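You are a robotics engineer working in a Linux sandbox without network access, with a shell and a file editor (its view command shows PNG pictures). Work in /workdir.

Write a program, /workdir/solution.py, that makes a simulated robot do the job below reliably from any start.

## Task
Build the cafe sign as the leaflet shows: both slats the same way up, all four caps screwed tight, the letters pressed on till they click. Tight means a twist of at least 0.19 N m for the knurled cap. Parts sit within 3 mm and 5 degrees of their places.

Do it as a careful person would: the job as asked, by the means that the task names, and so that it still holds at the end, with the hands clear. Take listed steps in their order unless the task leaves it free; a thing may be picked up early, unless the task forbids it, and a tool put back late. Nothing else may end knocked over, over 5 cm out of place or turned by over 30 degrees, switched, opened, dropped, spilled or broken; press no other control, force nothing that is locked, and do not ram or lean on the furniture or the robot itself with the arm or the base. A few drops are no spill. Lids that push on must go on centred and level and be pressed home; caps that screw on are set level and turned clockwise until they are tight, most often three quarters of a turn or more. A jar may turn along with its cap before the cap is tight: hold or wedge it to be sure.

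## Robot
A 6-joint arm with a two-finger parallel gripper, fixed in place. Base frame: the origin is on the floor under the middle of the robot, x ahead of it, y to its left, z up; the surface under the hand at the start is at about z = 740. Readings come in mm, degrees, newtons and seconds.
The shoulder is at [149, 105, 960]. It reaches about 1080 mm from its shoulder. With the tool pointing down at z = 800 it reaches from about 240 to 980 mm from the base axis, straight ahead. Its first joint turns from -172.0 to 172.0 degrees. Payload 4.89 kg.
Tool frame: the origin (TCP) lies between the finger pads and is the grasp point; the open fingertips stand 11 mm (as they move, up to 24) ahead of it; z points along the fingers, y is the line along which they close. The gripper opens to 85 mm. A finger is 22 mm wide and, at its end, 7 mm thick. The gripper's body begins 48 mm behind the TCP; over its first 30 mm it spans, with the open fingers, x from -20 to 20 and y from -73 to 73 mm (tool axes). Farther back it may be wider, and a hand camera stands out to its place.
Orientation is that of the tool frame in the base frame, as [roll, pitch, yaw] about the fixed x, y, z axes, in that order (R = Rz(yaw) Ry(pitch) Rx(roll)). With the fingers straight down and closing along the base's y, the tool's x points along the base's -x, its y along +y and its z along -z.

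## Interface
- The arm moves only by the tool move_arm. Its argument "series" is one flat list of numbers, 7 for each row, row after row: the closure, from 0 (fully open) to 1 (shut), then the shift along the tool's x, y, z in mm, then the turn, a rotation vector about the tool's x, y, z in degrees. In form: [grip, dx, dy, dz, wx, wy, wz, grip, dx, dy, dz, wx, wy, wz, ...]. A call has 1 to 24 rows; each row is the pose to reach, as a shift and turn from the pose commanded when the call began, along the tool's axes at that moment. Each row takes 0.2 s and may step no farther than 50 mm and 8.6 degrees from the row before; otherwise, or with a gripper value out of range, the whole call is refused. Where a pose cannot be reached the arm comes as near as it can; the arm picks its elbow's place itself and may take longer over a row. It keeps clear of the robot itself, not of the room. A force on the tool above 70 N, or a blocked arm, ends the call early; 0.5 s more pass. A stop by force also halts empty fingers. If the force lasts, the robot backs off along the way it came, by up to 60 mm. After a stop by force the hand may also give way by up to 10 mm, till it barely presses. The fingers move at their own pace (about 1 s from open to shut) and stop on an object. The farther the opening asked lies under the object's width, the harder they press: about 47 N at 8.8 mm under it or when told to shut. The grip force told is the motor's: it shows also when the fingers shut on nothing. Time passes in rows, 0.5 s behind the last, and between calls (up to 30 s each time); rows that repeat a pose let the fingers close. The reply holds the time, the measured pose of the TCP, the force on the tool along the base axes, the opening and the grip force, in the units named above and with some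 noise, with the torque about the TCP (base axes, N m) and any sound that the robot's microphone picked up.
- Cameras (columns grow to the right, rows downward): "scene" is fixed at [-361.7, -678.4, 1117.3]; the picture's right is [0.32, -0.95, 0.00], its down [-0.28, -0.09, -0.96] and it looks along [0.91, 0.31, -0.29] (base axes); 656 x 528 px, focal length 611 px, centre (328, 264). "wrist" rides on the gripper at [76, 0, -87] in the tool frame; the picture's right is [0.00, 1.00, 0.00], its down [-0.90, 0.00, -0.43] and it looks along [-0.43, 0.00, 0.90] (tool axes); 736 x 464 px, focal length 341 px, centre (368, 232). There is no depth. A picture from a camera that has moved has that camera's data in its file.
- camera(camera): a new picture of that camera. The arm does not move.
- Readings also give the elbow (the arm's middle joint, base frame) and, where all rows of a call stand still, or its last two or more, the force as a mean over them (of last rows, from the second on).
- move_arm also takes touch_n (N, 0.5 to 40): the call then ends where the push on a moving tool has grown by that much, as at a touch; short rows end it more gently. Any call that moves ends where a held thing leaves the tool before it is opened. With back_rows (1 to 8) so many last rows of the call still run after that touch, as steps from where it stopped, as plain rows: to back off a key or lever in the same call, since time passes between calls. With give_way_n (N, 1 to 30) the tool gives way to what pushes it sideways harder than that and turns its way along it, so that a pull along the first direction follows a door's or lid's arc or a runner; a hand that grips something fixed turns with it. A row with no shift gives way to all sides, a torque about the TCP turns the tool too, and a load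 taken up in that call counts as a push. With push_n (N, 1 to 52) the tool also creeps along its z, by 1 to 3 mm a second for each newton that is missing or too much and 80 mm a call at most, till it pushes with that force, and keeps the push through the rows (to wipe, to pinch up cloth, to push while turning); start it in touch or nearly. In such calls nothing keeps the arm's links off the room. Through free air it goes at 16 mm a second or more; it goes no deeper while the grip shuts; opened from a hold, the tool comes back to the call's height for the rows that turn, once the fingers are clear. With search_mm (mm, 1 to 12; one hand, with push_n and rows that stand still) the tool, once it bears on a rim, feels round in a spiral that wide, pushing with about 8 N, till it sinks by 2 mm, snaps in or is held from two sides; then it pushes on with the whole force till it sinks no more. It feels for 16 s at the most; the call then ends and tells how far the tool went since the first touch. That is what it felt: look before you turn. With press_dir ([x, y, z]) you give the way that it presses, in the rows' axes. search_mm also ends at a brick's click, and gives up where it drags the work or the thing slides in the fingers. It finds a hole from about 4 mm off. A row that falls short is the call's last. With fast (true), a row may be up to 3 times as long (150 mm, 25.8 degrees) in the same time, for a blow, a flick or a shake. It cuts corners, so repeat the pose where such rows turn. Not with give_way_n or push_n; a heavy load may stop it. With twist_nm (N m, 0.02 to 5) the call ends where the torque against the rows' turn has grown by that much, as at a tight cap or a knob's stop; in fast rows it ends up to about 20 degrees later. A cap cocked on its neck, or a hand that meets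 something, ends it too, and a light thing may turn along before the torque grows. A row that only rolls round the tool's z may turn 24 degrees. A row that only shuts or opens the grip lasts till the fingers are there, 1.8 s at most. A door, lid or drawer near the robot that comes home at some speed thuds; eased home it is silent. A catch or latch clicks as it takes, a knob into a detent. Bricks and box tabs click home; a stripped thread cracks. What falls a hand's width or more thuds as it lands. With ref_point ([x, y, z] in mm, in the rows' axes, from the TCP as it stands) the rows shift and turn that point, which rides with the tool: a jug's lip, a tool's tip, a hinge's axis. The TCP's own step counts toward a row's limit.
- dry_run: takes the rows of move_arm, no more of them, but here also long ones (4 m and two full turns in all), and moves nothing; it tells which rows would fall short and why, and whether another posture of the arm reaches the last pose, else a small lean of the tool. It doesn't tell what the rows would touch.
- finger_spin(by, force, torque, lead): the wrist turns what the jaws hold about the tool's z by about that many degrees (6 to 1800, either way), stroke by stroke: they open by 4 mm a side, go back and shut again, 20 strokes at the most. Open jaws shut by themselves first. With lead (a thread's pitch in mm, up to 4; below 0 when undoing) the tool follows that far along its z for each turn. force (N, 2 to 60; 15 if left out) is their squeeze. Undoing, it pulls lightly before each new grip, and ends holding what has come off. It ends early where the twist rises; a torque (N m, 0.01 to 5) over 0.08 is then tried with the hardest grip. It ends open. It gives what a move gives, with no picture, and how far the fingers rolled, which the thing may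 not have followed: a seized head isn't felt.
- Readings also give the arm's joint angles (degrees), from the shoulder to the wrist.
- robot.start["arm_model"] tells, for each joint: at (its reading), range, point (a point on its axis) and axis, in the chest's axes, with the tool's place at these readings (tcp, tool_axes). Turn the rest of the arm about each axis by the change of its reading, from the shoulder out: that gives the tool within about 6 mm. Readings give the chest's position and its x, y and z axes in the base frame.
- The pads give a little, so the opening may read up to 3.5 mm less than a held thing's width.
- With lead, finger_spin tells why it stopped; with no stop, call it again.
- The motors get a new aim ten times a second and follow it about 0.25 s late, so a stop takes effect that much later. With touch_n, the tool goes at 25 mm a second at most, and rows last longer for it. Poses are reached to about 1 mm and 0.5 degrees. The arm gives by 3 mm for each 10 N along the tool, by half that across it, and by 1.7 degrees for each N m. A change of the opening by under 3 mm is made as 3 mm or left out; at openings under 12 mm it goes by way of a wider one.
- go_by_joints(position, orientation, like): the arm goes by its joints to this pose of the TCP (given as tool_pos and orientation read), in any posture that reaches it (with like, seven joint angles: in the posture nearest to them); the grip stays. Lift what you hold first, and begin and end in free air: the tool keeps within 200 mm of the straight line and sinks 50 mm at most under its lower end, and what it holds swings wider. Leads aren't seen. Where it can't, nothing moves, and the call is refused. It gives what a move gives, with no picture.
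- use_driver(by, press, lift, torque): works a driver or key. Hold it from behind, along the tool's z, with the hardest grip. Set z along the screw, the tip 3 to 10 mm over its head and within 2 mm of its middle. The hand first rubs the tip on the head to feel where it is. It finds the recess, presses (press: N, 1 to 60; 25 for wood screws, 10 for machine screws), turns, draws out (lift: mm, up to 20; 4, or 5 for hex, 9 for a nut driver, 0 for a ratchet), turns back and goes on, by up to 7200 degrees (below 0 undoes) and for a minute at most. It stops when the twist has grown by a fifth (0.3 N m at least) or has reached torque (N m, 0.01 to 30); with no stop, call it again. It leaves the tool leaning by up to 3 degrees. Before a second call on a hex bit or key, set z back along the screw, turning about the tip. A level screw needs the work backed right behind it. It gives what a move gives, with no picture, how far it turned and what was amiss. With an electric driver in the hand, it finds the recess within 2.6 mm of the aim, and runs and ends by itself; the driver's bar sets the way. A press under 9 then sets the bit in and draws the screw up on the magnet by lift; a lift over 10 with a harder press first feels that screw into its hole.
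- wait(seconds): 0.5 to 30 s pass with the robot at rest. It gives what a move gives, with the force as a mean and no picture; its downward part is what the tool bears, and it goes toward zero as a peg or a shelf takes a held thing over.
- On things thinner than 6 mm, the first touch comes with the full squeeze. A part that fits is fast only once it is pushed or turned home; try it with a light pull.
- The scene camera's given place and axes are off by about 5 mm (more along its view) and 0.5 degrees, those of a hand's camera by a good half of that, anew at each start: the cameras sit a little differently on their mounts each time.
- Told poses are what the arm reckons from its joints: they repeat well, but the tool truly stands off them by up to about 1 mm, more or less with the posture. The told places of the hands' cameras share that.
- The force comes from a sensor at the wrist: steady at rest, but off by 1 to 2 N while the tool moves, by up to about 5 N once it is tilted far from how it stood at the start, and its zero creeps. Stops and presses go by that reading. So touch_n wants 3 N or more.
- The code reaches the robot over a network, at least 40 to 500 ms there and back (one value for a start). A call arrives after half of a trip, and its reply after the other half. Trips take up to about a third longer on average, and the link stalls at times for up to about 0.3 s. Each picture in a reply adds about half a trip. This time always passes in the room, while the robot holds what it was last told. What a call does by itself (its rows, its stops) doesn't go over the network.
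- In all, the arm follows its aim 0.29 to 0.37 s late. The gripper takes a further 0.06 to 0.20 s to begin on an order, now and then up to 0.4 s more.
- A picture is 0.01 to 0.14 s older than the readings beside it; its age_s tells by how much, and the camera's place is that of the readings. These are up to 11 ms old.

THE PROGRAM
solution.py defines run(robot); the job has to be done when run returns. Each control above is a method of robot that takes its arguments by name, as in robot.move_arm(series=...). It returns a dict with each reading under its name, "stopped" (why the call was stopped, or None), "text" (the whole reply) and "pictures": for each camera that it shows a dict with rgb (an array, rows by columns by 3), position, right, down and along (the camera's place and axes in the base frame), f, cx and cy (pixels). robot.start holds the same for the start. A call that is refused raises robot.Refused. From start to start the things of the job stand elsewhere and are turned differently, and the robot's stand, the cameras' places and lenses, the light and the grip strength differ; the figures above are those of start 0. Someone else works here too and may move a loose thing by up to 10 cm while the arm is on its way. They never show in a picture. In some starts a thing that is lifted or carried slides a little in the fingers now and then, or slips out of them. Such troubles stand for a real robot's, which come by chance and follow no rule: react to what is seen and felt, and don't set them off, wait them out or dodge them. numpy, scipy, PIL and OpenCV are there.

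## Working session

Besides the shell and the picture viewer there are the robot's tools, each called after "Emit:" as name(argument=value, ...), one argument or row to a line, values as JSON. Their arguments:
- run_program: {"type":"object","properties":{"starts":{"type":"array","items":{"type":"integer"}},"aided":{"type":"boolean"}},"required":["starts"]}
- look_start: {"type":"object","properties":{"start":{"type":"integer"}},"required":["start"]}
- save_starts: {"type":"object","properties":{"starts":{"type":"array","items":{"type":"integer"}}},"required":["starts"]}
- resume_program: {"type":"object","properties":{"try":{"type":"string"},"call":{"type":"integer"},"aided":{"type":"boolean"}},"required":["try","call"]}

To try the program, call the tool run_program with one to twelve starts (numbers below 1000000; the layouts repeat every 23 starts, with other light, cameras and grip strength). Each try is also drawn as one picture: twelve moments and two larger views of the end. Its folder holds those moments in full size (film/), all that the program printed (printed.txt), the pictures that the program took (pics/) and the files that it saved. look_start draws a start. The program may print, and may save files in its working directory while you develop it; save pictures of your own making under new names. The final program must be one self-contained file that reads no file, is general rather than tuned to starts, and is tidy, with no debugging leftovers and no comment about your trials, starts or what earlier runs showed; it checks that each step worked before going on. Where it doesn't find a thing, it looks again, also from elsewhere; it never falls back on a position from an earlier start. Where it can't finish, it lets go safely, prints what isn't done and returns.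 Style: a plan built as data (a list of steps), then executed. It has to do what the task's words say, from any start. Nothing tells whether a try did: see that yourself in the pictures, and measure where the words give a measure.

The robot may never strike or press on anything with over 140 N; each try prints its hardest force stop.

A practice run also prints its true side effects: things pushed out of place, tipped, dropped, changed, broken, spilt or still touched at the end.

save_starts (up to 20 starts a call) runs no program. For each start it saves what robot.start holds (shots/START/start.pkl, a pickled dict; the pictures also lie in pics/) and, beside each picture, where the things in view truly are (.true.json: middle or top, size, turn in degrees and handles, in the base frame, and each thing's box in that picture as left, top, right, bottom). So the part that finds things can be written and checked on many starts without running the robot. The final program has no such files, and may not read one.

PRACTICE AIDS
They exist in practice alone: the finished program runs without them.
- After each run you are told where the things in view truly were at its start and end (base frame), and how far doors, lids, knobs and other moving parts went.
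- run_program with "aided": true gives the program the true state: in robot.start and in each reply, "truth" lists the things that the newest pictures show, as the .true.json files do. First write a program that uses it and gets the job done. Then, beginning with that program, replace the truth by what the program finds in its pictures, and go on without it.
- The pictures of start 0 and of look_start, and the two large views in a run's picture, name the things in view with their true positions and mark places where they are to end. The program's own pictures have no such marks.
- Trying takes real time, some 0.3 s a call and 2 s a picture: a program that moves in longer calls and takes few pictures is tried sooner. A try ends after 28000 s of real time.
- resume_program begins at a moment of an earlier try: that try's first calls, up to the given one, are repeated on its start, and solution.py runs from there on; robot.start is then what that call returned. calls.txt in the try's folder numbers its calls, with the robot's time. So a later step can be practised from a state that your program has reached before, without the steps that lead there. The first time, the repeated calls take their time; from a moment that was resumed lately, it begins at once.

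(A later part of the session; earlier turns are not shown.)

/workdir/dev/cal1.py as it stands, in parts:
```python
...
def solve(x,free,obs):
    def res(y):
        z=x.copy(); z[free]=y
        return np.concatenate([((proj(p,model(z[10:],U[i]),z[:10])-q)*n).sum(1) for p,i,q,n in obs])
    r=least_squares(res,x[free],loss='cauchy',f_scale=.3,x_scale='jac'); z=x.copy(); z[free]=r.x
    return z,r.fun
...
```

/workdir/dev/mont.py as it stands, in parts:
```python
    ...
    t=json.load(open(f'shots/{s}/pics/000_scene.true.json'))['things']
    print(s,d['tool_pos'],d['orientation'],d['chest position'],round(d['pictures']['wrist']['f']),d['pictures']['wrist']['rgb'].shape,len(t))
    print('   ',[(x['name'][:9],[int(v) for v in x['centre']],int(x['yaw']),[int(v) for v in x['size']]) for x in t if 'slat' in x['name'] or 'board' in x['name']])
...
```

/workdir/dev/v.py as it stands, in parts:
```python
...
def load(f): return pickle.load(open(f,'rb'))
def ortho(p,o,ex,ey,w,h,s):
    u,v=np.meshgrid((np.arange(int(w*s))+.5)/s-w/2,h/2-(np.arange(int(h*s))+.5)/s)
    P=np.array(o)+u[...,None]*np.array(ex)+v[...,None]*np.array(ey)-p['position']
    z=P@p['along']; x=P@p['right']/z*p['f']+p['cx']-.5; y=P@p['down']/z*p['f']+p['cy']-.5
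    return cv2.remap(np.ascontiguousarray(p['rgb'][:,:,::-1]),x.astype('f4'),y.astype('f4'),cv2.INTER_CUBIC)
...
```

View /workdir/dev/a.png

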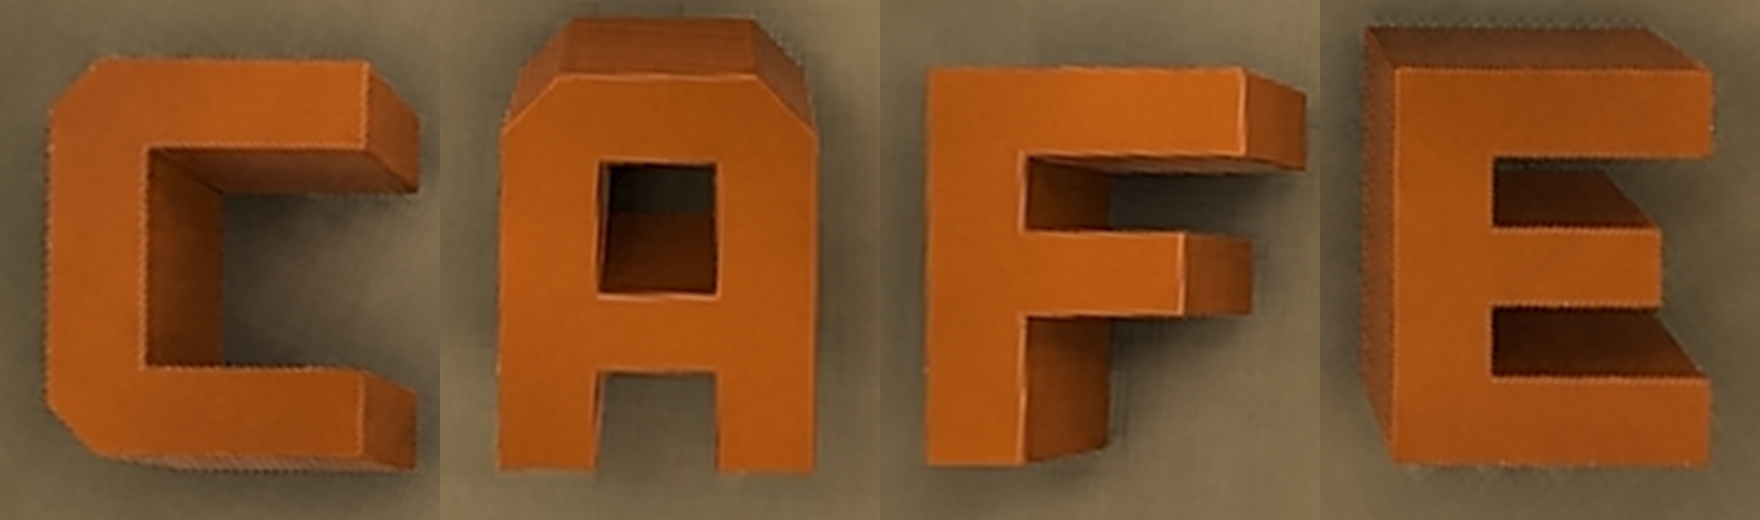

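```bash
cd /workdir; mkdir -p src; cat > src/a_core.py <<'E'
"""Builds the cafe sign: spacers on the studs, both slats, the caps, then the letters.

Lengths are in mm and angles in degrees. Poses are 4 x 4 matrices in the base axes, with
heights counted from the table top. A part's origin is the middle of its underside.
"""
from dataclasses import dataclass, field
from typing import Callable, Optional

import cv2
import numpy as np
from scipy.ndimage import gaussian_filter1d
from scipy.optimize import least_squares
from scipy.spatial.transform import Rotation

TABLE_HEIGHT = 740.0


class Setback(Exception):
    """An action did not have the effect that it should have had."""


# ---------------------------------------------------------------- geometry

def shift(x=0.0, y=0.0, z=0.0):
    pose = np.eye(4)
    pose[:3, 3] = x, y, z
    return pose


def turn(x=0.0, y=0.0, z=0.0):
    pose = np.eye(4)
    pose[:3, :3] = cv2.Rodrigues(np.radians([x, y, z]))[0]
    return pose


def flat(x, y, z, yaw):
    return shift(x, y, z) @ turn(z=yaw)


def motion(twist):
    return shift(*twist[:3]) @ turn(*twist[3:])


def twist_of(pose):
    return np.r_[pose[:3, 3], Rotation.from_matrix(pose[:3, :3]).as_rotvec(degrees=True)]


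def apply(pose, points):
    return np.asarray(points, float) @ pose[:3, :3].T + pose[:3, 3]


def yaw_of(pose):
    return np.degrees(np.arctan2(pose[1, 0], pose[0, 0]))


def tilt_of(pose):
    return np.degrees(np.arccos(np.clip(pose[2, 2], -1, 1)))


def wrap(angle):
    return (angle + 180) % 360 - 180


def unit(vectors):
    return vectors / (norm(vectors, axis=-1, keepdims=True) + 1e-12)


def swing(source, target):
    """The shortest turn, as a rotation vector, that takes one direction to another."""
    axis = np.cross(source, target)
    return unit(axis) * np.degrees(np.arctan2(norm(axis), np.dot(source, target)))


def grid(*axes):
    return np.stack(np.meshgrid(*axes, indexing="ij"), -1).reshape(-1, len(axes)).astype(float)


def spread(span, step):
    count = int(span / step)
    return np.arange(-count, count + 1) * step


inv, norm = np.linalg.inv, np.linalg.norm
UP = np.array([0.0, 0.0, 1.0])
HAND_DOWN = turn(y=180)


# ---------------------------------------------------------------- shapes

def rectangle(left, right, bottom, top):
    return [(left, bottom), (right, bottom), (right, top), (left, top)]


def circle(radius, x=0.0, count=32):
    angles = np.arange(count) * 2 * np.pi / count
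    return np.c_[x + radius * np.cos(angles), radius * np.sin(angles)]


def trace(loop, step):
    """Points and directions along a closed polygon."""
    loop = np.asarray(loop, float)
    points, tangents = [], []
    for a, b in zip(loop, np.roll(loop, -1, 0)):
        count = max(1, round(norm(b - a) / step))
        points.append(a + np.outer((np.arange(count) + 0.5) / count, b - a))
        tangents.append(np.tile(unit(b - a), (count, 1)))
    return np.vstack(points), np.vstack(tangents)


def at_height(points, z):
    return np.c_[points, np.full(len(points), float(z))]


@dataclass
class Edges:
    """Edge samples. The colour mix `tone` falls going outward, or dips on a drawn line."""
    points: np.ndarray
    tangents: np.ndarray
    outward: np.ndarray
    tone: Optional[tuple]
    line: bool = False

    @classmethod
    def along(cls, loops, z, tone, step=2.5, line=False):
        points, tangents = (np.vstack(v) for v in zip(*(trace(loop, step) for loop in loops)))
        tangents = at_height(tangents, 0)
        return cls(at_height(points, z), tangents, np.cross(tangents, UP), tone, line)

    def only(self, keep):
        return Edges(self.points[keep], self.tangents[keep], self.outward[keep], self.tone, self.line)


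class Prism:
    """An upright solid: a counter-clockwise outline, clockwise holes and marks on its top."""

    def __init__(self, loops, height, tone, step, marks=()):
        self.loops = [np.asarray(loop, float) for loop in loops]
        self.height, self.tone, self.step, self.marks = height, tone, step, marks
        self.half = abs(self.loops[0]).max(0)
        self.radius = norm(self.loops[0], axis=1).max()
        self.rim = Edges.along(self.loops, 0, tone, step)
        self.corners = np.vstack([at_height(self.loops[0], z) for z in (0, height)])
        self.footprint = np.zeros((self.half * 8 + 9).astype(int)[::-1], np.uint8)
        cv2.fillPoly(self.footprint, [self.cell(loop) for loop in self.loops], 1)
        self.footprint = cv2.erode(self.footprint, np.ones((3, 3)))

    def cell(self, points):
        return np.round((np.clip(points, -self.half - 1, self.half + 1) + self.half + 1) * 4).astype(np.int32)

    def blocks(self, points, eye, behind=False):
        """Which sight lines cross the solid on their way to the points (or anywhere at all)."""
        rays = points - eye
        rays[abs(rays) < 1e-6] = 1e-6
        low, high = (np.r_[-self.half, 0.2] - eye) / rays, (np.r_[self.half, self.height - 0.2] - eye) / rays
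        enter, leave = np.minimum(low, high).max(1), np.maximum(low, high).min(1)
        leave = leave if behind else np.minimum(leave, 1)
        hit = (enter < leave) & (leave > 0)
        if hit.any():
            cells = self.cell(eye[:2] + np.linspace(enter[hit], leave[hit], 14)[..., None] * rays[hit, :2])
            hit[hit] = self.footprint[cells[..., 1], cells[..., 0]].any(0)
        return hit

    def outline(self, eye):
        """The edges that stand against the background for an eye at this place."""
        rim = self.rim
        facing = ((eye - rim.points) * rim.outward).sum(1) > 0
        top, bottom = facing != (eye[2] > self.height), facing != (eye[2] < 0)
        points = [rim.points[top] + UP * self.height, rim.points[bottom]]
        tangents = [rim.tangents[top], rim.tangents[bottom]]
        outward = [rim.outward[top] + UP, rim.outward[bottom] - UP]
        levels = np.arange(self.step / 2, self.height, self.step)
        for loop in self.loops:
            normals = unit(np.roll(loop, -1, 0) - loop)[:, ::-1] * [1, -1]
            front = ((eye[:2] - loop) * normals).sum(1) > 0
            for i in np.flatnonzero(front != np.roll(front, 1)):
                points.append(np.r_[loop[i], 0] + np.outer(levels, UP))
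                tangents.append(np.tile(UP, (len(levels), 1)))
                outward.append(np.tile(np.r_[normals[i] + normals[i - 1], 0], (len(levels), 1)))
        points, tangents, outward = np.vstack(points), np.vstack(tangents), np.vstack(outward)
        across = unit(np.cross(tangents, points - eye))
        across *= np.sign((across * outward).sum(1))[:, None]
        free = ~self.blocks(points + 0.8 * across, eye, behind=True)
        return Edges(points, tangents, across, self.tone).only(free)

    def edges(self, eye):
        return [self.outline(eye), *(self.marks if eye[2] > self.height else ())]


ORANGE, BROWN, GREEN = (1, -1.1, 0), (1.6, -2, 0), (-1, 0.8, 0)
DARK, PALE, INK, METAL = (-0.7, -0.3, 0), (0, 0, 1), (0.6, 0.3, 0.1), (-1, 0, 1.1)

LETTER_LOOPS = {
    "C": [[(-16, -15), (-11, -20), (16, -20), (16, -11), (-6, -11), (-6, 11), (16, 11), (16, 20),
           (-11, 20), (-16, 15)]],
    "A": [[(-16, -20), (-6, -20), (-6, -10), (6, -10), (6, -20), (16, -20), (16, 14), (10, 20),
           (-10, 20), (-16, 14)], rectangle(-6, 6, -2, 11)[::-1]],
    "F": [[(-16, -20), (-6, -20), (-6, -5), (10, -5), (10, 3.5), (-6, 3.5), (-6, 11), (16, 11),
           (16, 20), (-16, 20)]],
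    "E": [[(-16, -20), (16, -20), (16, -11), (-6, -11), (-6, -4), (11, -4), (11, 4), (-6, 4),
           (-6, 11), (16, 11), (16, 20), (-16, 20)]],
}
LETTER_X = {"C": -75, "A": -25, "F": 25, "E": 75}
ARROW_LOOPS = [
    [(25, -6.25), (75, -6.25), (75, -18), (108.5, 0), (75, 18), (75, 6.25), (25, 6.25)],
    [(-104.5, -11.7), (-99.5, -11.7), (-99.5, -1.5), (-89.5, -1.5), (-89.5, -11.7), (-84.5, -11.7),
     (-84.5, 11.7), (-89.5, 11.7), (-89.5, 2.5), (-99.5, 2.5), (-99.5, 11.7), (-104.5, 11.7)],
    *([(x, -11.7), (x + 17.4, -11.7), (x + 17.4, -7.8), (x + 5, -7.8), (x + 5, 11.7), (x, 11.7)]
      for x in (-55.9, -35.3)),
]
STUD_X, STUD_Y = 135.0, 37.0
SLAT_LOOP = rectangle(-155, 155, -26, 26)
SLAT_HOLES = [circle(3.5, x, 16)[::-1] for x in (-STUD_X, STUD_X)]

BOARD = Prism([rectangle(-175, 175, -85, 85)], 18, BROWN, 4)
STUD = Prism([circle(3)], 34, METAL, 1.5)
SPACER = Prism([circle(9.5)], 20, DARK, 2, [Edges.along([circle(3.4, count=16)], 20, DARK)])
CAP = Prism([circle(12.4)], 16, None, 2, [Edges.along([circle(11)], 16, None)])
LETTERS = {name: Prism(loops, 15, ORANGE, 2) for name, loops in LETTER_LOOPS.items()}
WHITE_SLAT = Prism([SLAT_LOOP], 5, PALE, 4, [
    Edges.along(SLAT_HOLES, 5, INK),
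    Edges.along([np.add(LETTER_LOOPS[name][0], (x, 0)) for name, x in LETTER_X.items()], 5, INK, line=True)])
TEAL_SLAT = Prism([SLAT_LOOP], 5, GREEN, 4, [Edges.along(ARROW_LOOPS, 5, INK)])


# ---------------------------------------------------------------- the hand's shape

def tip_reach(width):
    """How far the fingertips stand ahead of the TCP at this opening."""
    return np.interp(width, [0, 17, 25, 38, 51, 68, 85], [24.2, 24.4, 23.9, 22.7, 20.8, 16.8, 11])


def finger_boxes(width):
    """Pads, pad holders and links as (low corner, high corner) in the tool frame."""
    tip, inner = tip_reach(width), width / 2
    boxes = [((-11, inner, tip - 38), (11, inner + 7, tip)),
             ((-9, inner + 3, tip - 50), (9, inner + 13, tip - 12)),
             ((-18, inner + 2, -60), (18, 60 + 0.15 * width, tip - 42))]
    return [np.multiply(box, (1, side, 1)) for box in boxes for side in (1, -1)]


# ---------------------------------------------------------------- pictures

class View:
    """A picture with its camera's pose and the part of it that the fingers leave free."""

    def __init__(self, picture, mount=np.eye(4), gain=1.0, tool=None, width=85.0):
        self.rgb = (picture["rgb"] * gain).astype(np.float32)
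        self.focal, self.centre = picture["f"], np.array([picture["cx"], picture["cy"]]) - 0.5
        self.told = shift(*np.subtract(picture["position"], UP * TABLE_HEIGHT))
        self.told[:3, :3] = np.c_[picture["right"], picture["down"], picture["along"]]
        self.pose, self.tool = self.told @ mount, tool
        self.free = np.zeros(self.rgb.shape[:2], np.float32)
        self.free[4:-4, 4:-4] = 1
        if tool is not None:
            for box in finger_boxes(width + 2):
                pixels = self.project(apply(tool, grid(*box.T)))
                cv2.fillConvexPoly(self.free, cv2.convexHull(np.round(pixels).astype(np.int32)), 0)

    @property
    def eye(self):
        return self.pose[:3, 3]

    def project(self, points, camera=None):
        local = apply(inv(self.pose if camera is None else camera), points)
        return local[..., :2] / np.maximum(local[..., 2:], 1) * self.focal + self.centre

    def on_level(self, pixels, z):
        rays = at_height((np.atleast_2d(pixels) - self.centre) / self.focal, 1) @ self.pose[:3, :3].T
        return self.eye + rays * ((z - self.eye[2]) / np.minimum(rays[:, 2:], -1e-3))

    def shows(self, points):
        return sample(self.free, self.project(points)) > 0.99

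    def pixel_size(self, point):
        return (point - self.eye) @ self.pose[:3, 2] / self.focal

    def normals(self, points, tangents, outward):
        """Where edge samples lie in the picture, and which way is out there."""
        pixels = self.project(points)
        normals = unit(self.project(points + 0.1 * tangents) - pixels)[:, ::-1] * [1, -1]
        side = ((self.project(points + 0.1 * outward) - pixels) * normals).sum(1)
        return pixels, normals * np.where(side < 0, -1, 1)[:, None]

    def visible(self, shape, pose, covers=()):
        """The shape's edge samples that neither the fingers nor other things hide."""
        for edges in shape.edges(apply(inv(pose), self.eye)):
            keep = self.shows(apply(pose, edges.points))
            for cover, place in covers:
                beside = apply(inv(place) @ pose, edges.points + 0.5 * edges.outward + 0.3 * UP)
                keep &= ~cover.blocks(beside, apply(inv(place), self.eye))
            if keep.any():
                yield edges.only(keep)

    def match(self, edges, pose, reach):
        """The nearest strong edge across each sample: its pixel, its normal, whether there is one."""
        axes = pose[:3, :3].T
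        pixels, normals = self.normals(apply(pose, edges.points), edges.tangents @ axes, edges.outward @ axes)
        steps = spread(reach + 3, 0.25)
        lines = pixels[:, None] + steps[:, None] * normals[:, None]
        sideways = (normals[:, ::-1] * [1, -1])[:, None]
        colours = np.mean([sample(self.rgb, lines + k * sideways) for k in (-1.5, -0.5, 0.5, 1.5)], 0)
        if edges.line:
            strength = 16 * gaussian_filter1d(colours @ edges.tone, 3, axis=1, order=2)
        elif edges.tone is None:
            strength = 4 * abs(gaussian_filter1d(colours, 3, axis=1, order=1)).max(2)
        else:
            strength = -4 * gaussian_filter1d(colours @ edges.tone, 3, axis=1, order=1)
        left, middle, right = strength[:, :-2], strength[:, 1:-1], strength[:, 2:]
        nearness = np.exp(-0.8 * (steps[1:-1] / reach) ** 2) * (abs(steps[1:-1]) <= reach)
        merit = middle * nearness * (middle >= left) * (middle > right)
        rows, best = np.arange(len(pixels)), merit.argmax(1)
        a, b, c = left[rows, best], middle[rows, best], right[rows, best]
        offset = steps[best + 1] + 0.125 * np.clip((a - c) / np.minimum(a - 2 * b + c, -1e-6), -1, 1)
        return pixels + offset[:, None] * normals, normals, merit[rows, best] > 2


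def sample(image, pixels):
    rows = np.clip(pixels, -9, 9999).astype(np.float32).reshape(-1, pixels.shape[-2], 2)
    values = cv2.remap(image, rows, None, cv2.INTER_LINEAR, borderMode=cv2.BORDER_REPLICATE)
    return values.reshape(pixels.shape[:-1] + image.shape[2:])


SLIDING = (5, 5, 0, 0, 0, 5)


def fit(view, shape, pose, slack=SLIDING, covers=(), reaches=(4, 2.5, 1.5)):
    """Settles a shape on the picture's edges; `slack` is how far it may move along its six axes.

    Returns the pose and the share of the visible edge samples that the picture bears out.
    """
    slack, start, amount = np.array(slack, float), pose, np.zeros(6)
    for reach in reaches:
        matches = [(edges.points, *view.match(edges, pose, reach)) for edges in view.visible(shape, pose, covers)]
        if sum(found.sum() for *_, found in matches) < 10:
            return pose, 0.0
        points, pixels, normals, found = (np.concatenate(v) for v in zip(*matches))

        def misses(value):
            return ((view.project(apply(start @ motion(value * slack), points)) - pixels) * normals).sum(1)

        for _ in range(4):
            miss = misses(amount)
            slope = np.stack([misses(amount + 1e-3 * axis) - miss for axis in np.eye(6)], 1) * 1e3
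            weighted = slope.T * found / (1 + (miss / (0.3 * reach)) ** 2)
            amount -= np.linalg.solve(weighted @ slope + np.eye(6), weighted @ miss + amount)
        pose = start @ motion(amount * slack)
    return pose, float(np.mean(found & (abs(misses(amount)) < 1)))
E
cat > dev/dbg.py <<'E'
def overlay(view,items,zoom=3,crop=None,covers=()):
    im=cv2.resize(np.clip(view.rgb[:,:,::-1]+(1-view.free[...,None])*[40,0,0],0,255).astype('u1'),None,fx=zoom,fy=zoom,interpolation=cv2.INTER_CUBIC)
    allp=[]
    for shape,pose in items:
        for e in view.visible(shape,pose,covers):
            px=view.project(apply(pose,e.points)); q,n,f=view.match(e,pose,1.5); ok=f&(norm(q-px,axis=1)<1)
            for p,o in zip(px,ok): cv2.circle(im,tuple(int(v) for v in (p+.5)*zoom),1,(0,255,0) if o else (255,0,255),-1)
            allp.append(px)
    if crop and allp:
        c=np.vstack(allp); c=(c.min(0)+c.max(0))/2*zoom
        im=cv2.getRectSubPix(im,(crop,crop),(float(int(c[0]))+.5,float(int(c[1]))+.5))
    elif crop: im=cv2.resize(im,(crop,crop))
    return im
def tile(L,n):
    L=list(L); L+=[L[0]*0]*(-len(L)%n)
    return np.vstack([np.hstack(L[i:i+n]) for i in range(0,len(L),n)])
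E
cat > dev/t1.py <<'E'
exec(open('src/a_core.py').read()); exec(open('dev/dbg.py').read())
import pickle
np.set_printoptions(suppress=True,precision=2,linewidth=200)
M=motion([-1.19,-.63,6.11,.237,0,.355])
def V(f):
    d=pickle.load(open(f,'rb')); l=d['last']; T=shift(*(np.array(l['tool_pos'])-UP*740)); T[:3,:3]=Rotation.from_euler('xyz',l['orientation'],degrees=True).as_matrix()
    return View(d['pic'],M,1.,T,l['width'])
L=[]
for n,sh,c,y in [('raised_c_letter',LETTERS['C'],[855,42],-153),('raised_a_letter',LETTERS['A'],[819,-249],93),('raised_f_letter',LETTERS['F'],[627,-398],-176),('raised_e_letter',LETTERS['E'],[780,78],54),('knurled_cap',CAP,[519,-392],0),('sign_spacer',SPACER,[813,-54],0)]:
    v=V(f'runs/004_start3/{n}50.pkl'); p,s=fit(v,sh,flat(*c,0,y),reaches=(6,4,2.5,1.5)); p2,s2=fit(v,sh,p,(5,5,5,0,0,5)); p3,s3=fit(v,sh,p,(5,5,5,5,5,5)); print(n,twist_of(p),s,twist_of(inv(p)@p2),s2,twist_of(inv(p)@p3)); L.append(overlay(v,[(sh,p)],4 if 'letter' in n else 6,480))
for n,sh,c,y in [('white_letter_slat120',WHITE_SLAT,[708,361.5],3.6),('white_letter_slat40',WHITE_SLAT,[708,361.5],3.6),('teal_arrow_slat120',TEAL_SLAT,[700,444],2)]:
    v=V(f'runs/004_start3/{n}.pkl'); p,s=fit(v,sh,flat(*c,16,y),(5,5,5,2,2,5),reaches=(6,4,2.5,1.5)); print(n,twist_of(p),s)
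for k in range(13):
    v=V(f'runs/005_start3/cal{k}.pkl'); p,s=fit(v,BOARD,flat(640,97,0,-94.8),(5,5,5,0,0,5)); o=[]
    for i,j in grid([-1,1],[-1,1]):
        q,s2=fit(v,STUD,p@shift(i*135,j*37,18),(5,5,0,0,0,0),reaches=(6,4,2.5,1.5)); o.append(np.r_[(inv(p)@q)[:2,3],s2])
    print(twist_of(p)[[0,1,2,5]],round(s,2),*o)
cv2.imwrite('dev/a.png',tile(L,3))
cv2.imwrite('dev/b.png',tile([overlay(V(f'runs/005_start3/fing{g}.pkl'),[],1)[240:] for g in (0,40,70,100)],2))
E
python3 dev/t1.py
```

```text
raised_c_letter [ 856.56   42.44    0.     -0.     -0.   -153.79] 0.8981481481481481 [-0.72  0.37 -1.51  0.    0.   -0.08] 0.9166666666666666 [-0.78  0.48 -1.58  0.66  0.31 -0.16]
raised_a_letter [ 820.61 -249.13    0.      0.      0.     92.59] 0.9298245614035088 [-0.02 -0.57 -1.25  0.    0.   -0.01] 0.9473684210526315 [-0.03 -0.62 -1.28 -0.27  0.03 -0.  ]
raised_f_letter [ 628.65 -397.22    0.     -0.     -0.   -176.34] 0.9907407407407407 [-0.58  0.06 -1.14  0.    0.    0.23] 0.9814814814814815 [-0.72  0.04 -1.26 -0.08  1.32  0.31]
raised_e_letter [781.54  78.49   0.     0.     0.    53.47] 0.990909090909091 [ 0.46 -0.48 -1.46  0.    0.    0.05] 0.990909090909091 [ 0.48 -0.6  -1.57 -0.67  0.28 -0.13]
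knurled_cap [ 519.69 -392.      0.      0.      0.     -2.94] 0.825 [ 1.07  0.02 -1.98  0.    0.    0.53] 0.9 [ 0.92  0.06 -2.26  0.04  1.41  0.52]
sign_spacer [814.01 -53.07   0.     0.     0.    -2.18] 1.0 [ 0.46 -0.   -0.75  0.    0.    0.83] 1.0 [ 0.51  0.01 -1.06 -0.01  0.6   0.43]
white_letter_slat120 [708.38 361.2   15.36   0.39   0.01   3.4 ] 0.9029126213592233
white_letter_slat40 [708.22 361.19  15.51   0.98  -0.     3.4 ] 0.9553571428571429
teal_arrow_slat120 [700.5  443.64  15.5    2.06   0.04   1.81] 0.948051948051948
[640.41  97.32  -0.84 -94.93] 1.0 [-134.21  -39.93    0.83] [-134.44   39.97    0.83] [134.62 -39.62   0.77] [134.69  39.71   0.83]
[640.28  96.86  -0.65 -94.96] 0.99 [-135.21  -39.98    0.95] [-134.99   39.7     0.85] [135. -37.   0.] [135.  37.   0.]
[640.23  96.98  -0.85 -94.92] 1.0 [-134.63  -39.82    0.77] [-134.7    39.78    0.69] [134.43 -39.86   0.81] [134.33  39.98   0.76]
[639.86  97.33  -1.25 -94.92] 1.0 [-136.02  -40.78    0.97] [-136.09   39.74    0.74] [134.87 -40.14   0.78] [134.15  38.05   0.37]
[640.18  96.8    0.2  -94.98] 1.0 [-134.7   -39.97    0.99] [-134.66   39.61    0.99] [135. -37.   0.] [135.  37.   0.]
[640.38  97.12  -1.4  -94.91] 1.0 [-134.63  -39.95    0.72] [-135.66   40.76    0.76] [136.18 -39.56   0.77] [136.07  40.59   0.77]
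[639.95  98.04  -0.26 -94.89] 1.0 [-135.  -37.    0.] [-135.   37.    0.] [135.7  -40.21   0.65] [135.14  39.31   0.82]
[640.11  96.99  -1.29 -94.85] 0.98 [-135.  -37.    0.] [-135.   37.    0.] [137.12 -40.41   1.  ] [137.18  40.34   1.  ]
[640.06  97.56  -0.06 -94.93] 1.0 [-134.45  -39.83    1.  ] [-135.04   39.85    0.86] [134.62 -39.76   1.  ] [134.31  39.71   0.91]
[640.62  97.68  -0.88 -94.85] 0.98 [-136.06  -39.86    0.85] [-135.37   40.54    0.87] [135.31 -39.7    0.79] [134.93  39.47   0.79]
[640.3   96.54  -0.93 -94.92] 0.99 [-134.73  -40.07    0.79] [-134.79   39.6     0.81] [136.39 -39.33   0.74] [136.61  40.57   0.77]
[640.19  96.77  -0.77 -94.93] 1.0 [-134.5   -39.57    0.76] [-134.38   39.77    0.79] [134.64 -39.87   0.77] [134.1   40.19   0.74]
[641.4   97.31  -1.16 -94.9 ] 1.0 [-135.57  -39.86    0.77] [-135.1    40.36    0.83] [133.11 -37.21   0.45] [136.03  40.12   0.83]
```

View /workdir/dev/a.png

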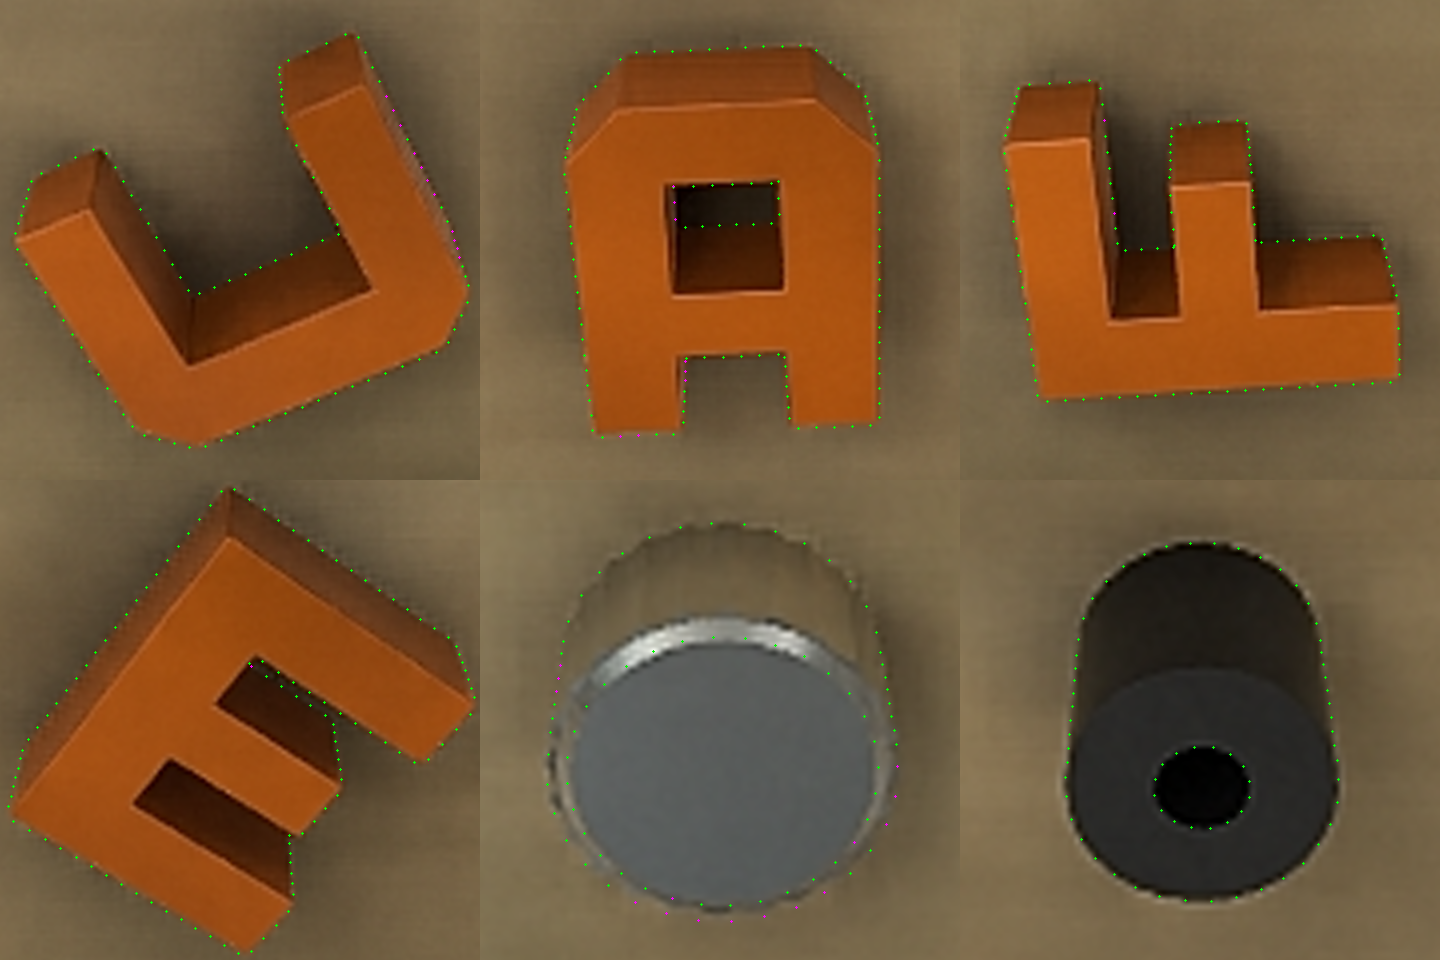

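View /workdir/dev/b.png

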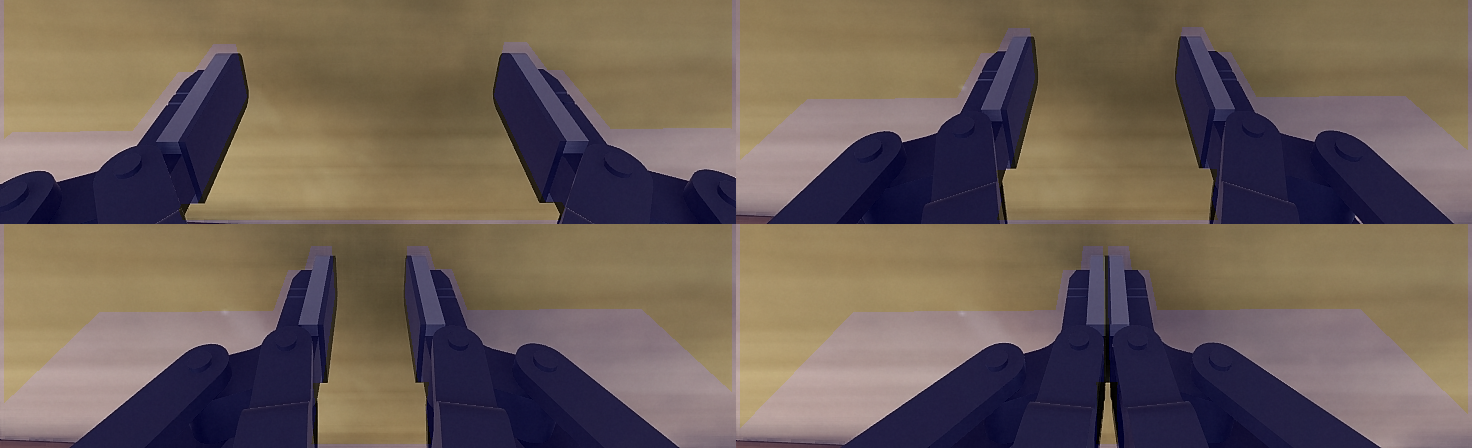

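```bash
cd /workdir; sed -i 's/STUD_X, STUD_Y = 135.0, 37.0/STUD_X, STUD_Y = 135.0, 40.0/; s/CAP = Prism(\[circle(12.4)\], 16, None, 2, \[Edges.along(\[circle(11)\], 16, None)\])/CAP = Prism([circle(12.3)], 14.5, None, 2, [Edges.along([circle(10.8)], 16, None)])/' src/a_core.py
cat > src/b_arm.py <<'E'


# ---------------------------------------------------------------- the arm

class Arm:
    """Moves the hand to absolute poses and keeps the newest readings."""

    def __init__(self, robot):
        self.robot = robot
        self.note(robot.start)
        self.aim, self.opening = self.pose, self.width
        model = robot.start["arm_model"]
        point, axis = np.array(model["point"]), np.array(model["axis"])
        self.shoulder = point[0] + robot.start["chest position"] - UP * TABLE_HEIGHT
        self.side_offset = (point[5] - point[0]) @ axis[1]
        self.links = [norm(np.cross(point[b] - point[a], axis[1])) for a, b in ((1, 3), (3, 4))]
        self.wrist_offset = abs((point[6] - point[5]) @ axis[5])
        self.hand_length = abs((model["tcp"] - point[5]) @ axis[6])

    def note(self, reply):
        self.reply, self.width, self.force = reply, reply["width"], np.array(reply["force"])
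        self.pose = shift(*np.subtract(reply["tool_pos"], UP * TABLE_HEIGHT))
        self.pose[:3, :3] = Rotation.from_euler("xyz", reply["orientation"], degrees=True).as_matrix()

    def polar(self, point):
        """Bearing and distance of a point from the first joint's axis."""
        x, y = point[:2] - self.shoulder[:2]
        return np.degrees(np.arctan2(y, x)), np.hypot(x, y)

    def at_polar(self, bearing, distance, z, roll=0.0):
        """The hand pointing down there; at roll 0 its camera is on the robot's side."""
        return shift(*self.shoulder[:2]) @ turn(z=bearing) @ flat(distance, 0, z, roll) @ HAND_DOWN

    def posture(self, pose):
        """How much more the arm could stretch at this pose, and how far its last joint is rolled."""
        wrist = apply(pose, -UP * self.hand_length)
        bearing, distance = self.polar(wrist)
        side = turn(z=bearing - np.degrees(np.arcsin(min(1, self.side_offset / distance))))[:3, 1]
        back = unit(np.cross(side, pose[:3, 2]))
        span = norm(np.cross(wrist + self.wrist_offset * back - self.shoulder, side))
        roll = np.degrees(np.arctan2(back @ pose[:3, 1], back @ pose[:3, 0]))
        return sum(self.links) - span, roll

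    def reaches(self, pose, spare=8.0):
        left, roll = self.posture(pose)
        return left >= spare and abs(roll) < 169 and self.polar(pose[:3, 3])[1] > 270

    def follow(self, poses, **options):
        """Runs through the poses, one a row. Tells whether it got to the last."""
        closure = float(np.clip(1 - self.opening / 85, 0, 1))
        for first in range(0, len(poses), 24):
            rows = poses[first:first + 24]
            series = [float(v) for row in rows for v in (closure, *twist_of(inv(self.aim) @ row))]
            self.note(self.robot.move_arm(series=series, **options))
            if self.reply["stopped"] or "push_n" in options or "give_way_n" in options:
                self.adopt_pose()
                return not self.reply["stopped"]
            self.aim = rows[-1]
            if norm(self.force) < 3:
                self.aim = self.aim @ motion(0.25 * twist_of(inv(self.aim) @ self.pose))
        return True

    def adopt_pose(self):
        """Takes the aim from the readings, allowing for how the arm gives along the tool."""
        push = -self.force @ self.pose[:3, 2]
        self.aim = self.pose @ shift(z=0.3 * push if push > 3 else 0)

    def line(self, target, step=30.0, rest=0, **options):
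        way = target[:3, 3] - self.aim[:3, 3]
        spin = twist_of(inv(self.aim) @ target)[3:]
        count = int(max(norm(way) / step, norm(spin) / 7)) + 1
        poses = [shift(*way * t) @ self.aim @ turn(*spin * t) for t in np.arange(1, count + 1) / count]
        return self.follow(poses + [target] * rest, **options)

    def rise(self, height, step=15.0):
        return self.line(shift(z=height) @ self.aim, step)

    def set_opening(self, opening):
        self.opening = opening
        self.follow([self.aim] * 2)

    def coordinates(self, pose):
        """Bearing, distance, height, roll and lean: a way in them never wraps the last joint."""
        bearing, distance = self.polar(pose[:3, 3])
        axes = turn(z=-bearing) @ pose
        lean = swing(-UP, axes[:3, 2])
        joint = self.posture(pose)[1]
        roll = joint + wrap(yaw_of(turn(*-lean) @ axes @ HAND_DOWN) - joint)
        return np.r_[bearing, distance, pose[2, 3], roll, lean]

    def arc(self, start, end):
        """Poses that swing round the robot from one pose to another."""
        a, b = self.coordinates(start), self.coordinates(end)
        change = b - a
        length = norm([np.radians(change[0]) * max(a[1], b[1]), *change[1:3]])
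        angle = abs(change[0] + change[3]) + norm(change[4:]) + abs(change[0]) * norm([a[4:], b[4:]]) / 57
        count = int(max(length / 40, angle / 7.5)) + 1
        return [self.at_polar(*c[:3]) @ HAND_DOWN @ turn(*c[4:]) @ turn(z=c[3]) @ HAND_DOWN
                for c in np.linspace(a, b, count + 1)[1:]]
E
cat > dev/proto.py <<'E'

import pickle
np.set_printoptions(suppress=True,precision=2,linewidth=200)
class P:
    def __init__(s,robot):
        s.r=robot; s.a=Arm(robot); s.M=motion([-1.19,-.63,6.11,.237,0,.355]); s.n=0
        s.truth=robot.camera(camera='scene')['truth']
    def T(s,name): return [flat(t['centre'][0]+1,t['centre'][1]+.5,t['foot_top_z'][0]-740,t['yaw']) for t in s.truth if name in t['name']]
    def look(s):
        r=s.r.camera(camera='wrist'); s.n+=1; s.lt=r['truth']
        return View(r['pictures']['wrist'],s.M,1.,s.a.pose,s.a.width)
    def show(s,v,items,tag,covers=()): cv2.imwrite(f'o{s.n:03d}_{tag}.jpg',overlay(v,items,2,None,covers))
    def go(s,t,z=110):
        a=s.a; up=lambda p: shift(z=max(0,z-p[2,3]))@p
        a.follow(a.arc(a.aim,up(a.aim))+a.arc(up(a.aim),up(t))+a.arc(up(t),t))
    def say(s,tag):
        r=s.a.reply; print(tag,s.a.pose[:3,3],r['force'],r['wrist_torque'],r['width'],r['grasp_force'],r['stopped'],{k:v for k,v in r.items() if k not in ('stopped','text','time_s','tool_pos','orientation','force','wrist_torque','width','grasp_force','joint angles','elbow',"joints allow a turn about the tool's z of",'chest position','chest axes','truth','pictures')})
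    def pick(s,sh,p,G,w,tag):
        a=s.a; a.opening=w+16; s.go(shift(z=35)@p@G); v=s.look(); q,sc=fit(v,sh,p,(5,5,0,0,0,0 if sh in(CAP,SPACER) else 5),reaches=(7,4,2.5,1.5)); print(tag,'seen',twist_of(inv(p)@q),sc)
        a.line(shift(z=25)@q@G); a.line(q@G,5,touch_n=6); a.set_opening(w-10); s.say('grip')
        H=inv(a.pose)@q; v=s.look(); q2,sc=fit(v,sh,q,(3,3,3,3,3,0 if sh in(CAP,SPACER) else 3)); print(' gripped',twist_of(inv(q)@q2),sc); s.show(v,[(sh,q2)],tag+'grip')
        a.rise(30); return inv(a.pose@shift(z=30))@q2 if 0 else H
    def align(s,sh,H,ref,rp,rel,gap,tag,covers=()):
        a=s.a; rnd=sh in(CAP,SPACER); s.go(shift(z=gap)@rp@rel@inv(H))
        for i in range(3):
            v=s.look(); q,sc=fit(v,sh,a.pose@H,(3,3,.1,1,1,0 if rnd else 3)); H2=inv(a.pose)@q
            r2,sr=fit(v,ref,rp,covers=[(sh,q),*covers]); e=twist_of(inv(r2@rel)@q)
            print(' inhand',twist_of(inv(H)@H2),round(sc,2),'ref',twist_of(inv(rp)@r2)[[0,1,5]],round(sr,2),'err',e); s.show(v,[(sh,q),(ref,r2)],tag+'hover')
            H=H2; rp=r2
            if norm(e[:2])<.5 and (rnd or abs(e[5])<.25): break
            a.line(shift(z=gap+4)@rp@rel@inv(H)); a.line(shift(z=gap)@rp@rel@inv(H))
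        return H,rp
def grasp(w,low,x=0,yaw=0): return flat(x,0,low+tip_reach(w),yaw)@HAND_DOWN
def run(robot):
    s=P(robot); a=s.a; B=s.T('backboard')[0]; ST=grid([-135,135],[-40,40])
    sp=s.T('spacer')
    for k,(x,y) in enumerate(ST):
        p=shift(*sp[k][:3,3]); H=s.pick(SPACER,p,grasp(19,4),19,f'sp{k}')
        rel=flat(x,y,18,-yaw_of(B)); H,B=s.align(SPACER,H,BOARD,B,rel,39,f'sp{k}')
        a.line(shift(k*.7,0,-2)@B@rel@inv(H),3,touch_n=5); s.say('down')
        if (a.pose@H)[2,3]>21:
            a.follow([a.aim]*2,push_n=8,search_mm=4); s.say('search'); a.line(shift(z=16-(a.aim@H)[2,3])@a.aim,3,touch_n=5); s.say('down')
        a.set_opening(32); a.rise(45)
    for nm,sh,y in (('white',WHITE_SLAT,40),('teal',TEAL_SLAT,-40)):
        p=s.T(nm)[0]; H=s.pick(sh,p,grasp(52,-6),52,nm)
        rel=shift(0,y,38); H,B=s.align(sh,H,BOARD,B,rel,20,nm)
        a.line(shift(z=-2)@B@rel@inv(H),3,touch_n=5); s.say('down')
        a.set_opening(64); a.rise(45)
E
cat src/a_core.py src/b_arm.py dev/dbg.py dev/proto.py > solution.py
```

```text
(no output)
```

Emit:
run_program(
  starts=[3],
  aided=true,
)

```text
start 3: the program ran to its end; ended at 171 s after 107 calls; force stops 0; side effects: none; picture: runs/006_start3/film.png
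truly, at the start (base frame, mm): sign backboard middle [639.0, 96.0, 766.0], turned -95.0 degrees; sign spacer middle [812.0, -54.0, 750.0], turned -131.0 degrees; sign spacer middle [498.0, -82.0, 750.0], turned -5.0 degrees; sign spacer middle [543.0, -260.0, 750.0], turned 168.0 degrees; sign spacer middle [713.0, -210.0, 750.0], turned -73.0 degrees; teal arrow slat middle [700.0, 444.0, 758.0], turned 2.0 degrees; white letter slat middle [707.0, 361.0, 761.0], turned 4.0 degrees; knurled cap middle [518.0, -392.0, 748.0], turned 132.0 degrees; knurled cap middle [428.0, -125.0, 748.0], turned -53.0 degrees; knurled cap middle [936.0, -135.0, 748.0], turned 90.0 degrees; knurled cap middle [567.0, -320.0, 748.0], turned -130.0 degrees; raised f letter middle [627.0, -398.0, 747.0], turned -176.0 degrees; raised e letter middle [780.0, 78.0, 747.0], turned 54.0 degrees; raised c letter middle [855.0, 42.0, 747.0], turned -153.0 degrees; raised a letter middle [819.0, -249.0, 747.0], turned 93.0 degrees; sign leaflet middle [1002.0, 151.0, 873.0], turned -88.0 degrees
truly, at the end (base frame, mm): sign backboard middle [640.0, 96.0, 766.0], turned -95.0 degrees; sign spacer middle [610.0, 234.0, 768.0], turned -130.0 degrees; sign spacer middle [690.0, 228.0, 768.0], turned -6.0 degrees; sign spacer middle [590.0, -35.0, 768.0], turned 167.0 degrees; sign spacer middle [669.0, -42.0, 768.0], turned -68.0 degrees; teal arrow slat middle [600.0, 101.0, 794.0], turned -95.0 degrees; white letter slat middle [681.0, 93.0, 791.0], turned -95.0 degrees; knurled cap middle [518.0, -392.0, 748.0], turned 132.0 degrees; knurled cap middle [428.0, -125.0, 748.0], turned -53.0 degrees; knurled cap middle [936.0, -135.0, 748.0], turned 90.0 degrees; knurled cap middle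 [567.0, -320.0, 748.0], turned -130.0 degrees; raised f letter middle [627.0, -398.0, 747.0], turned -176.0 degrees; raised e letter middle [780.0, 78.0, 747.0], turned 54.0 degrees; raised c letter middle [855.0, 42.0, 747.0], turned -153.0 degrees; raised a letter middle [819.0, -249.0, 747.0], turned 93.0 degrees; sign leaflet middle [1002.0, 151.0, 873.0], turned -88.0 degrees
 1.0 err [ 0.62 -0.13 39.09  0.06 -0.   -0.12]
 inhand [ 0.15  0.44 -0.01  0.03 -0.09  0.  ] 0.93 ref [-0.01  0.05  0.01] 0.98 err [ 0.05  0.3  38.98  0.09  0.01 -0.12]
down [670.4 -41.2  46.4] [-0.9, 0.0, 0.3] [0.0, -0.09, 0.01] 17.2 35.1 stopped in row 14: the force on the tool changed by as much as was asked; the commanded pose now lies on the row's line, as far along as the tool got {'stopped in row 14': "the force on the tool changed by as much as was asked; the commanded pose now lies on the row's line, as far along as the tool got"}
white seen [ 0.66 -0.21  0.    0.    0.   -0.58] 0.9975728155339806
grip [708.6 361.5  30.5] [0.0, -0.1, 0.6] [0.09, -0.15, 0.02] 52.0 36.1 None {'mean force': [-0.54, 0.28, 0.4]}
 gripped [0.26 0.51 0.25 0.18 0.25 0.01] 0.8798701298701299
 inhand [-1.7   0.9   0.04  0.19  0.07  0.07] 0.91 ref [-0.   -0.25 -0.56] 0.48 err [-1.84  2.06 19.24  0.19  0.18  0.85]
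 inhand [ 0.26  0.46  0.11 -0.01  0.06 -0.09] 0.93 ref [ 0.    0.28 -0.01] 0.46 err [ 0.71  0.38 19.75  0.18  0.24 -0.03]
 inhand [-0.29 -0.27 -0.01  0.06  0.16 -0.01] 0.86 ref [ 0.   -0.15  0.01] 0.48 err [-0.78  0.16 20.03 -0.06 -0.01 -0.05]
down [680.6  91.5  59.5] [-0.2, -0.1, 0.5] [0.13, -0.08, -0.03] 52.0 36.3 stopped in row 8: the force on the tool changed by as much as was asked; the commanded pose now lies on the row's line, as far along as the tool got {'stopped in row 8': "the force on the tool changed by as much as was asked; the commanded pose now lies on the row's line, as far along as the tool got"}
teal seen [ 0.51 -0.68  0.    0.    0.   -0.21] 1.0
grip [700.9 444.2  29. ] [-0.6, -0.1, 0.0] [0.0, -0.19, 0.0] 51.6 37.8 None {'mean force': [-0.35, 0.19, 0.57]}
 gripped [ 0.18  0.22 -0.4   0.36 -0.07  0.03] 0.9402985074626866
 inhand [ 0.16  0.97 -0.1   0.4  -0.23  0.12] 0.63 ref [ 0.   -0.35  0.56] 0.59 err [ 0.34  0.46 19.3   0.19 -0.23 -0.59]
 inhand [-0.26  0.36 -0.09  0.16  0.09 -0.09] 0.69 ref [-0.    0.14  0.02] 0.6 err [-0.72 -0.37 18.6  -0.04  0.16 -0.1 ]
 inhand [-0.89 -0.31 -0.11  0.26 -0.09  0.  ] 0.66 ref [-0.   -0.18 -0.03] 0.59 err [-0.87 -0.74 19.6   0.22  0.07 -0.06]
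down [600.9 100.5  64.9] [-0.3, 0.0, 0.7] [0.01, -0.03, 0.0] 51.6 38.0 stopped in row 5: the force on the tool changed by as much as was asked; the commanded pose now lies on the row's line, as far along as the tool got {'stopped in row 5': "the force on the tool changed by as much as was asked; the commanded pose now lies on the row's line, as far along as the tool got"}
```

```bash
cd /workdir; head -26 runs/006_start3/printed.txt | cut -c1-170; ls runs/006_start3/*.jpg | xargs -n1 basename | tr '\n' ' '; cat > dev/tile.py <<'E'
import sys,cv2,numpy as np
# tile.py out cols scale [x0 x1 y0 y1 crop as a:b:c:d] files
out,cols,sc=sys.argv[1],int(sys.argv[2]),float(sys.argv[3]); fs=sys.argv[4:]; cr=None
if ':' in fs[0]: cr=[int(v) for v in fs.pop(0).split(':')]
L=[]
for f in fs:
    im=cv2.imread(f)
    if cr: im=im[cr[2]:cr[3],cr[0]:cr[1]]
    im=cv2.resize(im,None,fx=sc,fy=sc,interpolation=cv2.INTER_AREA if sc<1 else cv2.INTER_CUBIC)
    if L and im.shape!=L[0].shape: im=cv2.resize(im,L[0].shape[1::-1])
    cv2.putText(im,f.replace('runs/','').replace('pics/','')[:-4],(3,13),0,.42,(0,255,255),1); L.append(im)
L+=[L[0]*0]*(-len(L)%cols)
cv2.imwrite(out,np.vstack([np.hstack(L[i:i+cols]) for i in range(0,len(L),cols)]))
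E
cd runs/006_start3; python3 ../../dev/tile.py ../../dev/a.png 2 .5 o003*.jpg $(ls o*whitehover.jpg | head -1) $(ls o*tealgrip.jpg) $(ls o*tealhover.jpg | tail -1)
```

```text
sp0 seen [1.23 0.37 0.   0.   0.   0.  ] 1.0
grip [814.2 -53.4  28.7] [-0.3, 0.4, 0.4] [-0.06, -0.04, 0.01] 18.4 34.9 None {'mean force': [-0.33, 0.39, 0.25]}
 gripped [-0.23  0.36 -0.19 -0.16  0.25  0.  ] 0.8518518518518519
 inhand [-0.29 -0.45 -0.01 -0.1   0.01  0.  ] 0.91 ref [0.39 0.15 0.1 ] 0.8 err [-0.96 -0.2  38.69 -0.1   0.01 -0.1 ]
 inhand [-0.17 -0.15 -0.01 -0.1  -0.05  0.  ] 0.94 ref [0.04 0.01 0.  ] 0.8 err [-0.84 -0.36 38.58 -0.3  -0.04 -0.1 ]
 inhand [ 0.05  0.44 -0.01  0.07  0.01  0.  ] 0.85 ref [-0.13 -0.11 -0.01] 0.8 err [-0.11  0.44 38.47 -0.23 -0.03 -0.09]
down [612.2 234.3  46.6] [0.0, 0.7, 1.0] [-0.11, -0.01, 0.0] 18.4 34.5 stopped in row 14: the force on the tool changed by as much as was asked; the commanded pose now li
sp1 seen [0.21 0.57 0.   0.   0.   0.  ] 1.0
grip [498.4 -81.1  29. ] [-0.3, 0.3, 0.8] [-0.05, -0.05, 0.0] 18.4 36.4 None {'mean force': [-0.43, 0.27, 0.77]}
 gripped [ 0.6  -0.05 -0.62 -0.53  0.32  0.  ] 0.9259259259259259
 inhand [-0.09 -0.28 -0.01 -0.05 -0.09 -0.  ] 0.85 ref [-0.33 -1.27  0.03] 1.0 err [ 1.43 -0.55 38.09 -0.05  0.01 -0.03]
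 inhand [-0.21  0.14 -0.01 -0.02  0.02  0.  ] 0.88 ref [-0.1   0.29  0.01] 1.0 err [ 0.25 -0.24 37.98 -0.17  0.03 -0.04]
down [690.5 227.7  47. ] [-0.3, 0.2, 0.9] [-0.04, -0.05, 0.01] 18.4 36.1 stopped in row 14: the force on the tool changed by as much as was asked; the commanded pose now 
sp2 seen [ 0.26 -0.07  0.    0.    0.    0.  ] 1.0
grip [ 544.2 -259.6   27.7] [-0.4, 0.2, 0.7] [-0.02, -0.07, 0.0] 18.0 34.7 None {'mean force': [-0.45, 0.11, 0.69]}
 gripped [ 0.21  0.25 -0.55 -0.21  0.22  0.  ] 0.9411764705882353
 inhand [ 0.14  0.41 -0.01  0.08 -0.07 -0.  ] 0.9 ref [-0.35  0.67 -0.05] 0.38 err [-0.95 -0.29 39.29  0.08 -0.07  0.05]
 inhand [-0.49 -0.04 -0.01  0.41 -0.1  -0.  ] 0.9 ref [0.05 1.72 0.03] 0.84 err [-2.8  -0.1  39.27  0.48 -0.18  0.02]
 inhand [-0.22 -0.01 -0.01 -0.03 -0.03  0.  ] 0.91 ref [-0.08 -0.01 -0.03] 0.85 err [ 0.2  -0.01 39.36  0.05  0.09  0.05]
down [591.5 -34.5  45.7] [-0.3, 0.3, 0.6] [-0.05, -0.04, 0.01] 18.0 34.8 stopped in row 14: the force on the tool changed by as much as was asked; the commanded pose now 
sp3 seen [0.69 0.36 0.   0.   0.   0.  ] 1.0
grip [ 714.9 -209.    28.1] [-0.4, 0.5, 0.3] [-0.07, -0.05, 0.01] 17.2 35.1 None {'mean force': [-0.43, 0.43, 0.35]}
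 gripped [ 0.82  0.48 -0.6   0.34  0.32  0.  ] 0.9318181818181818
 inhand [ 0.9  -0.2  -0.01  0.06 -0.   -0.  ] 0.91 ref [-0.36 -0.3   0.12] 1.0 err [ 0.62 -0.13 39.09  0.06 -0.   -0.12]
 inhand [ 0.15  0.44 -0.01  0.03 -0.09  0.  ] 0.93 ref [-0.01  0.05  0.01] 0.98 err [ 0.05  0.3  38.98  0.09  0.01 -0.12]
down [670.4 -41.2  46.4] [-0.9, 0.0, 0.3] [0.0, -0.09, 0.01] 17.2 35.1 stopped in row 14: the force on the tool changed by as much as was asked; the commanded pose now li
o002_sp0grip.jpg o003_sp0hover.jpg o004_sp0hover.jpg o005_sp0hover.jpg o007_sp1grip.jpg o008_sp1hover.jpg o009_sp1hover.jpg o011_sp2grip.jpg o012_sp2hover.jpg o013_sp2hover.jpg o014_sp2hover.jpg o016_sp3grip.jpg o017_sp3hover.jpg o018_sp3hover.jpg o020_whitegrip.jpg o021_whitehover.jpg o022_whitehover.jpg o023_whitehover.jpg o025_tealgrip.jpg o026_tealhover.jpg o027_tealhover.jpg o028_tealhover.jpg 
```

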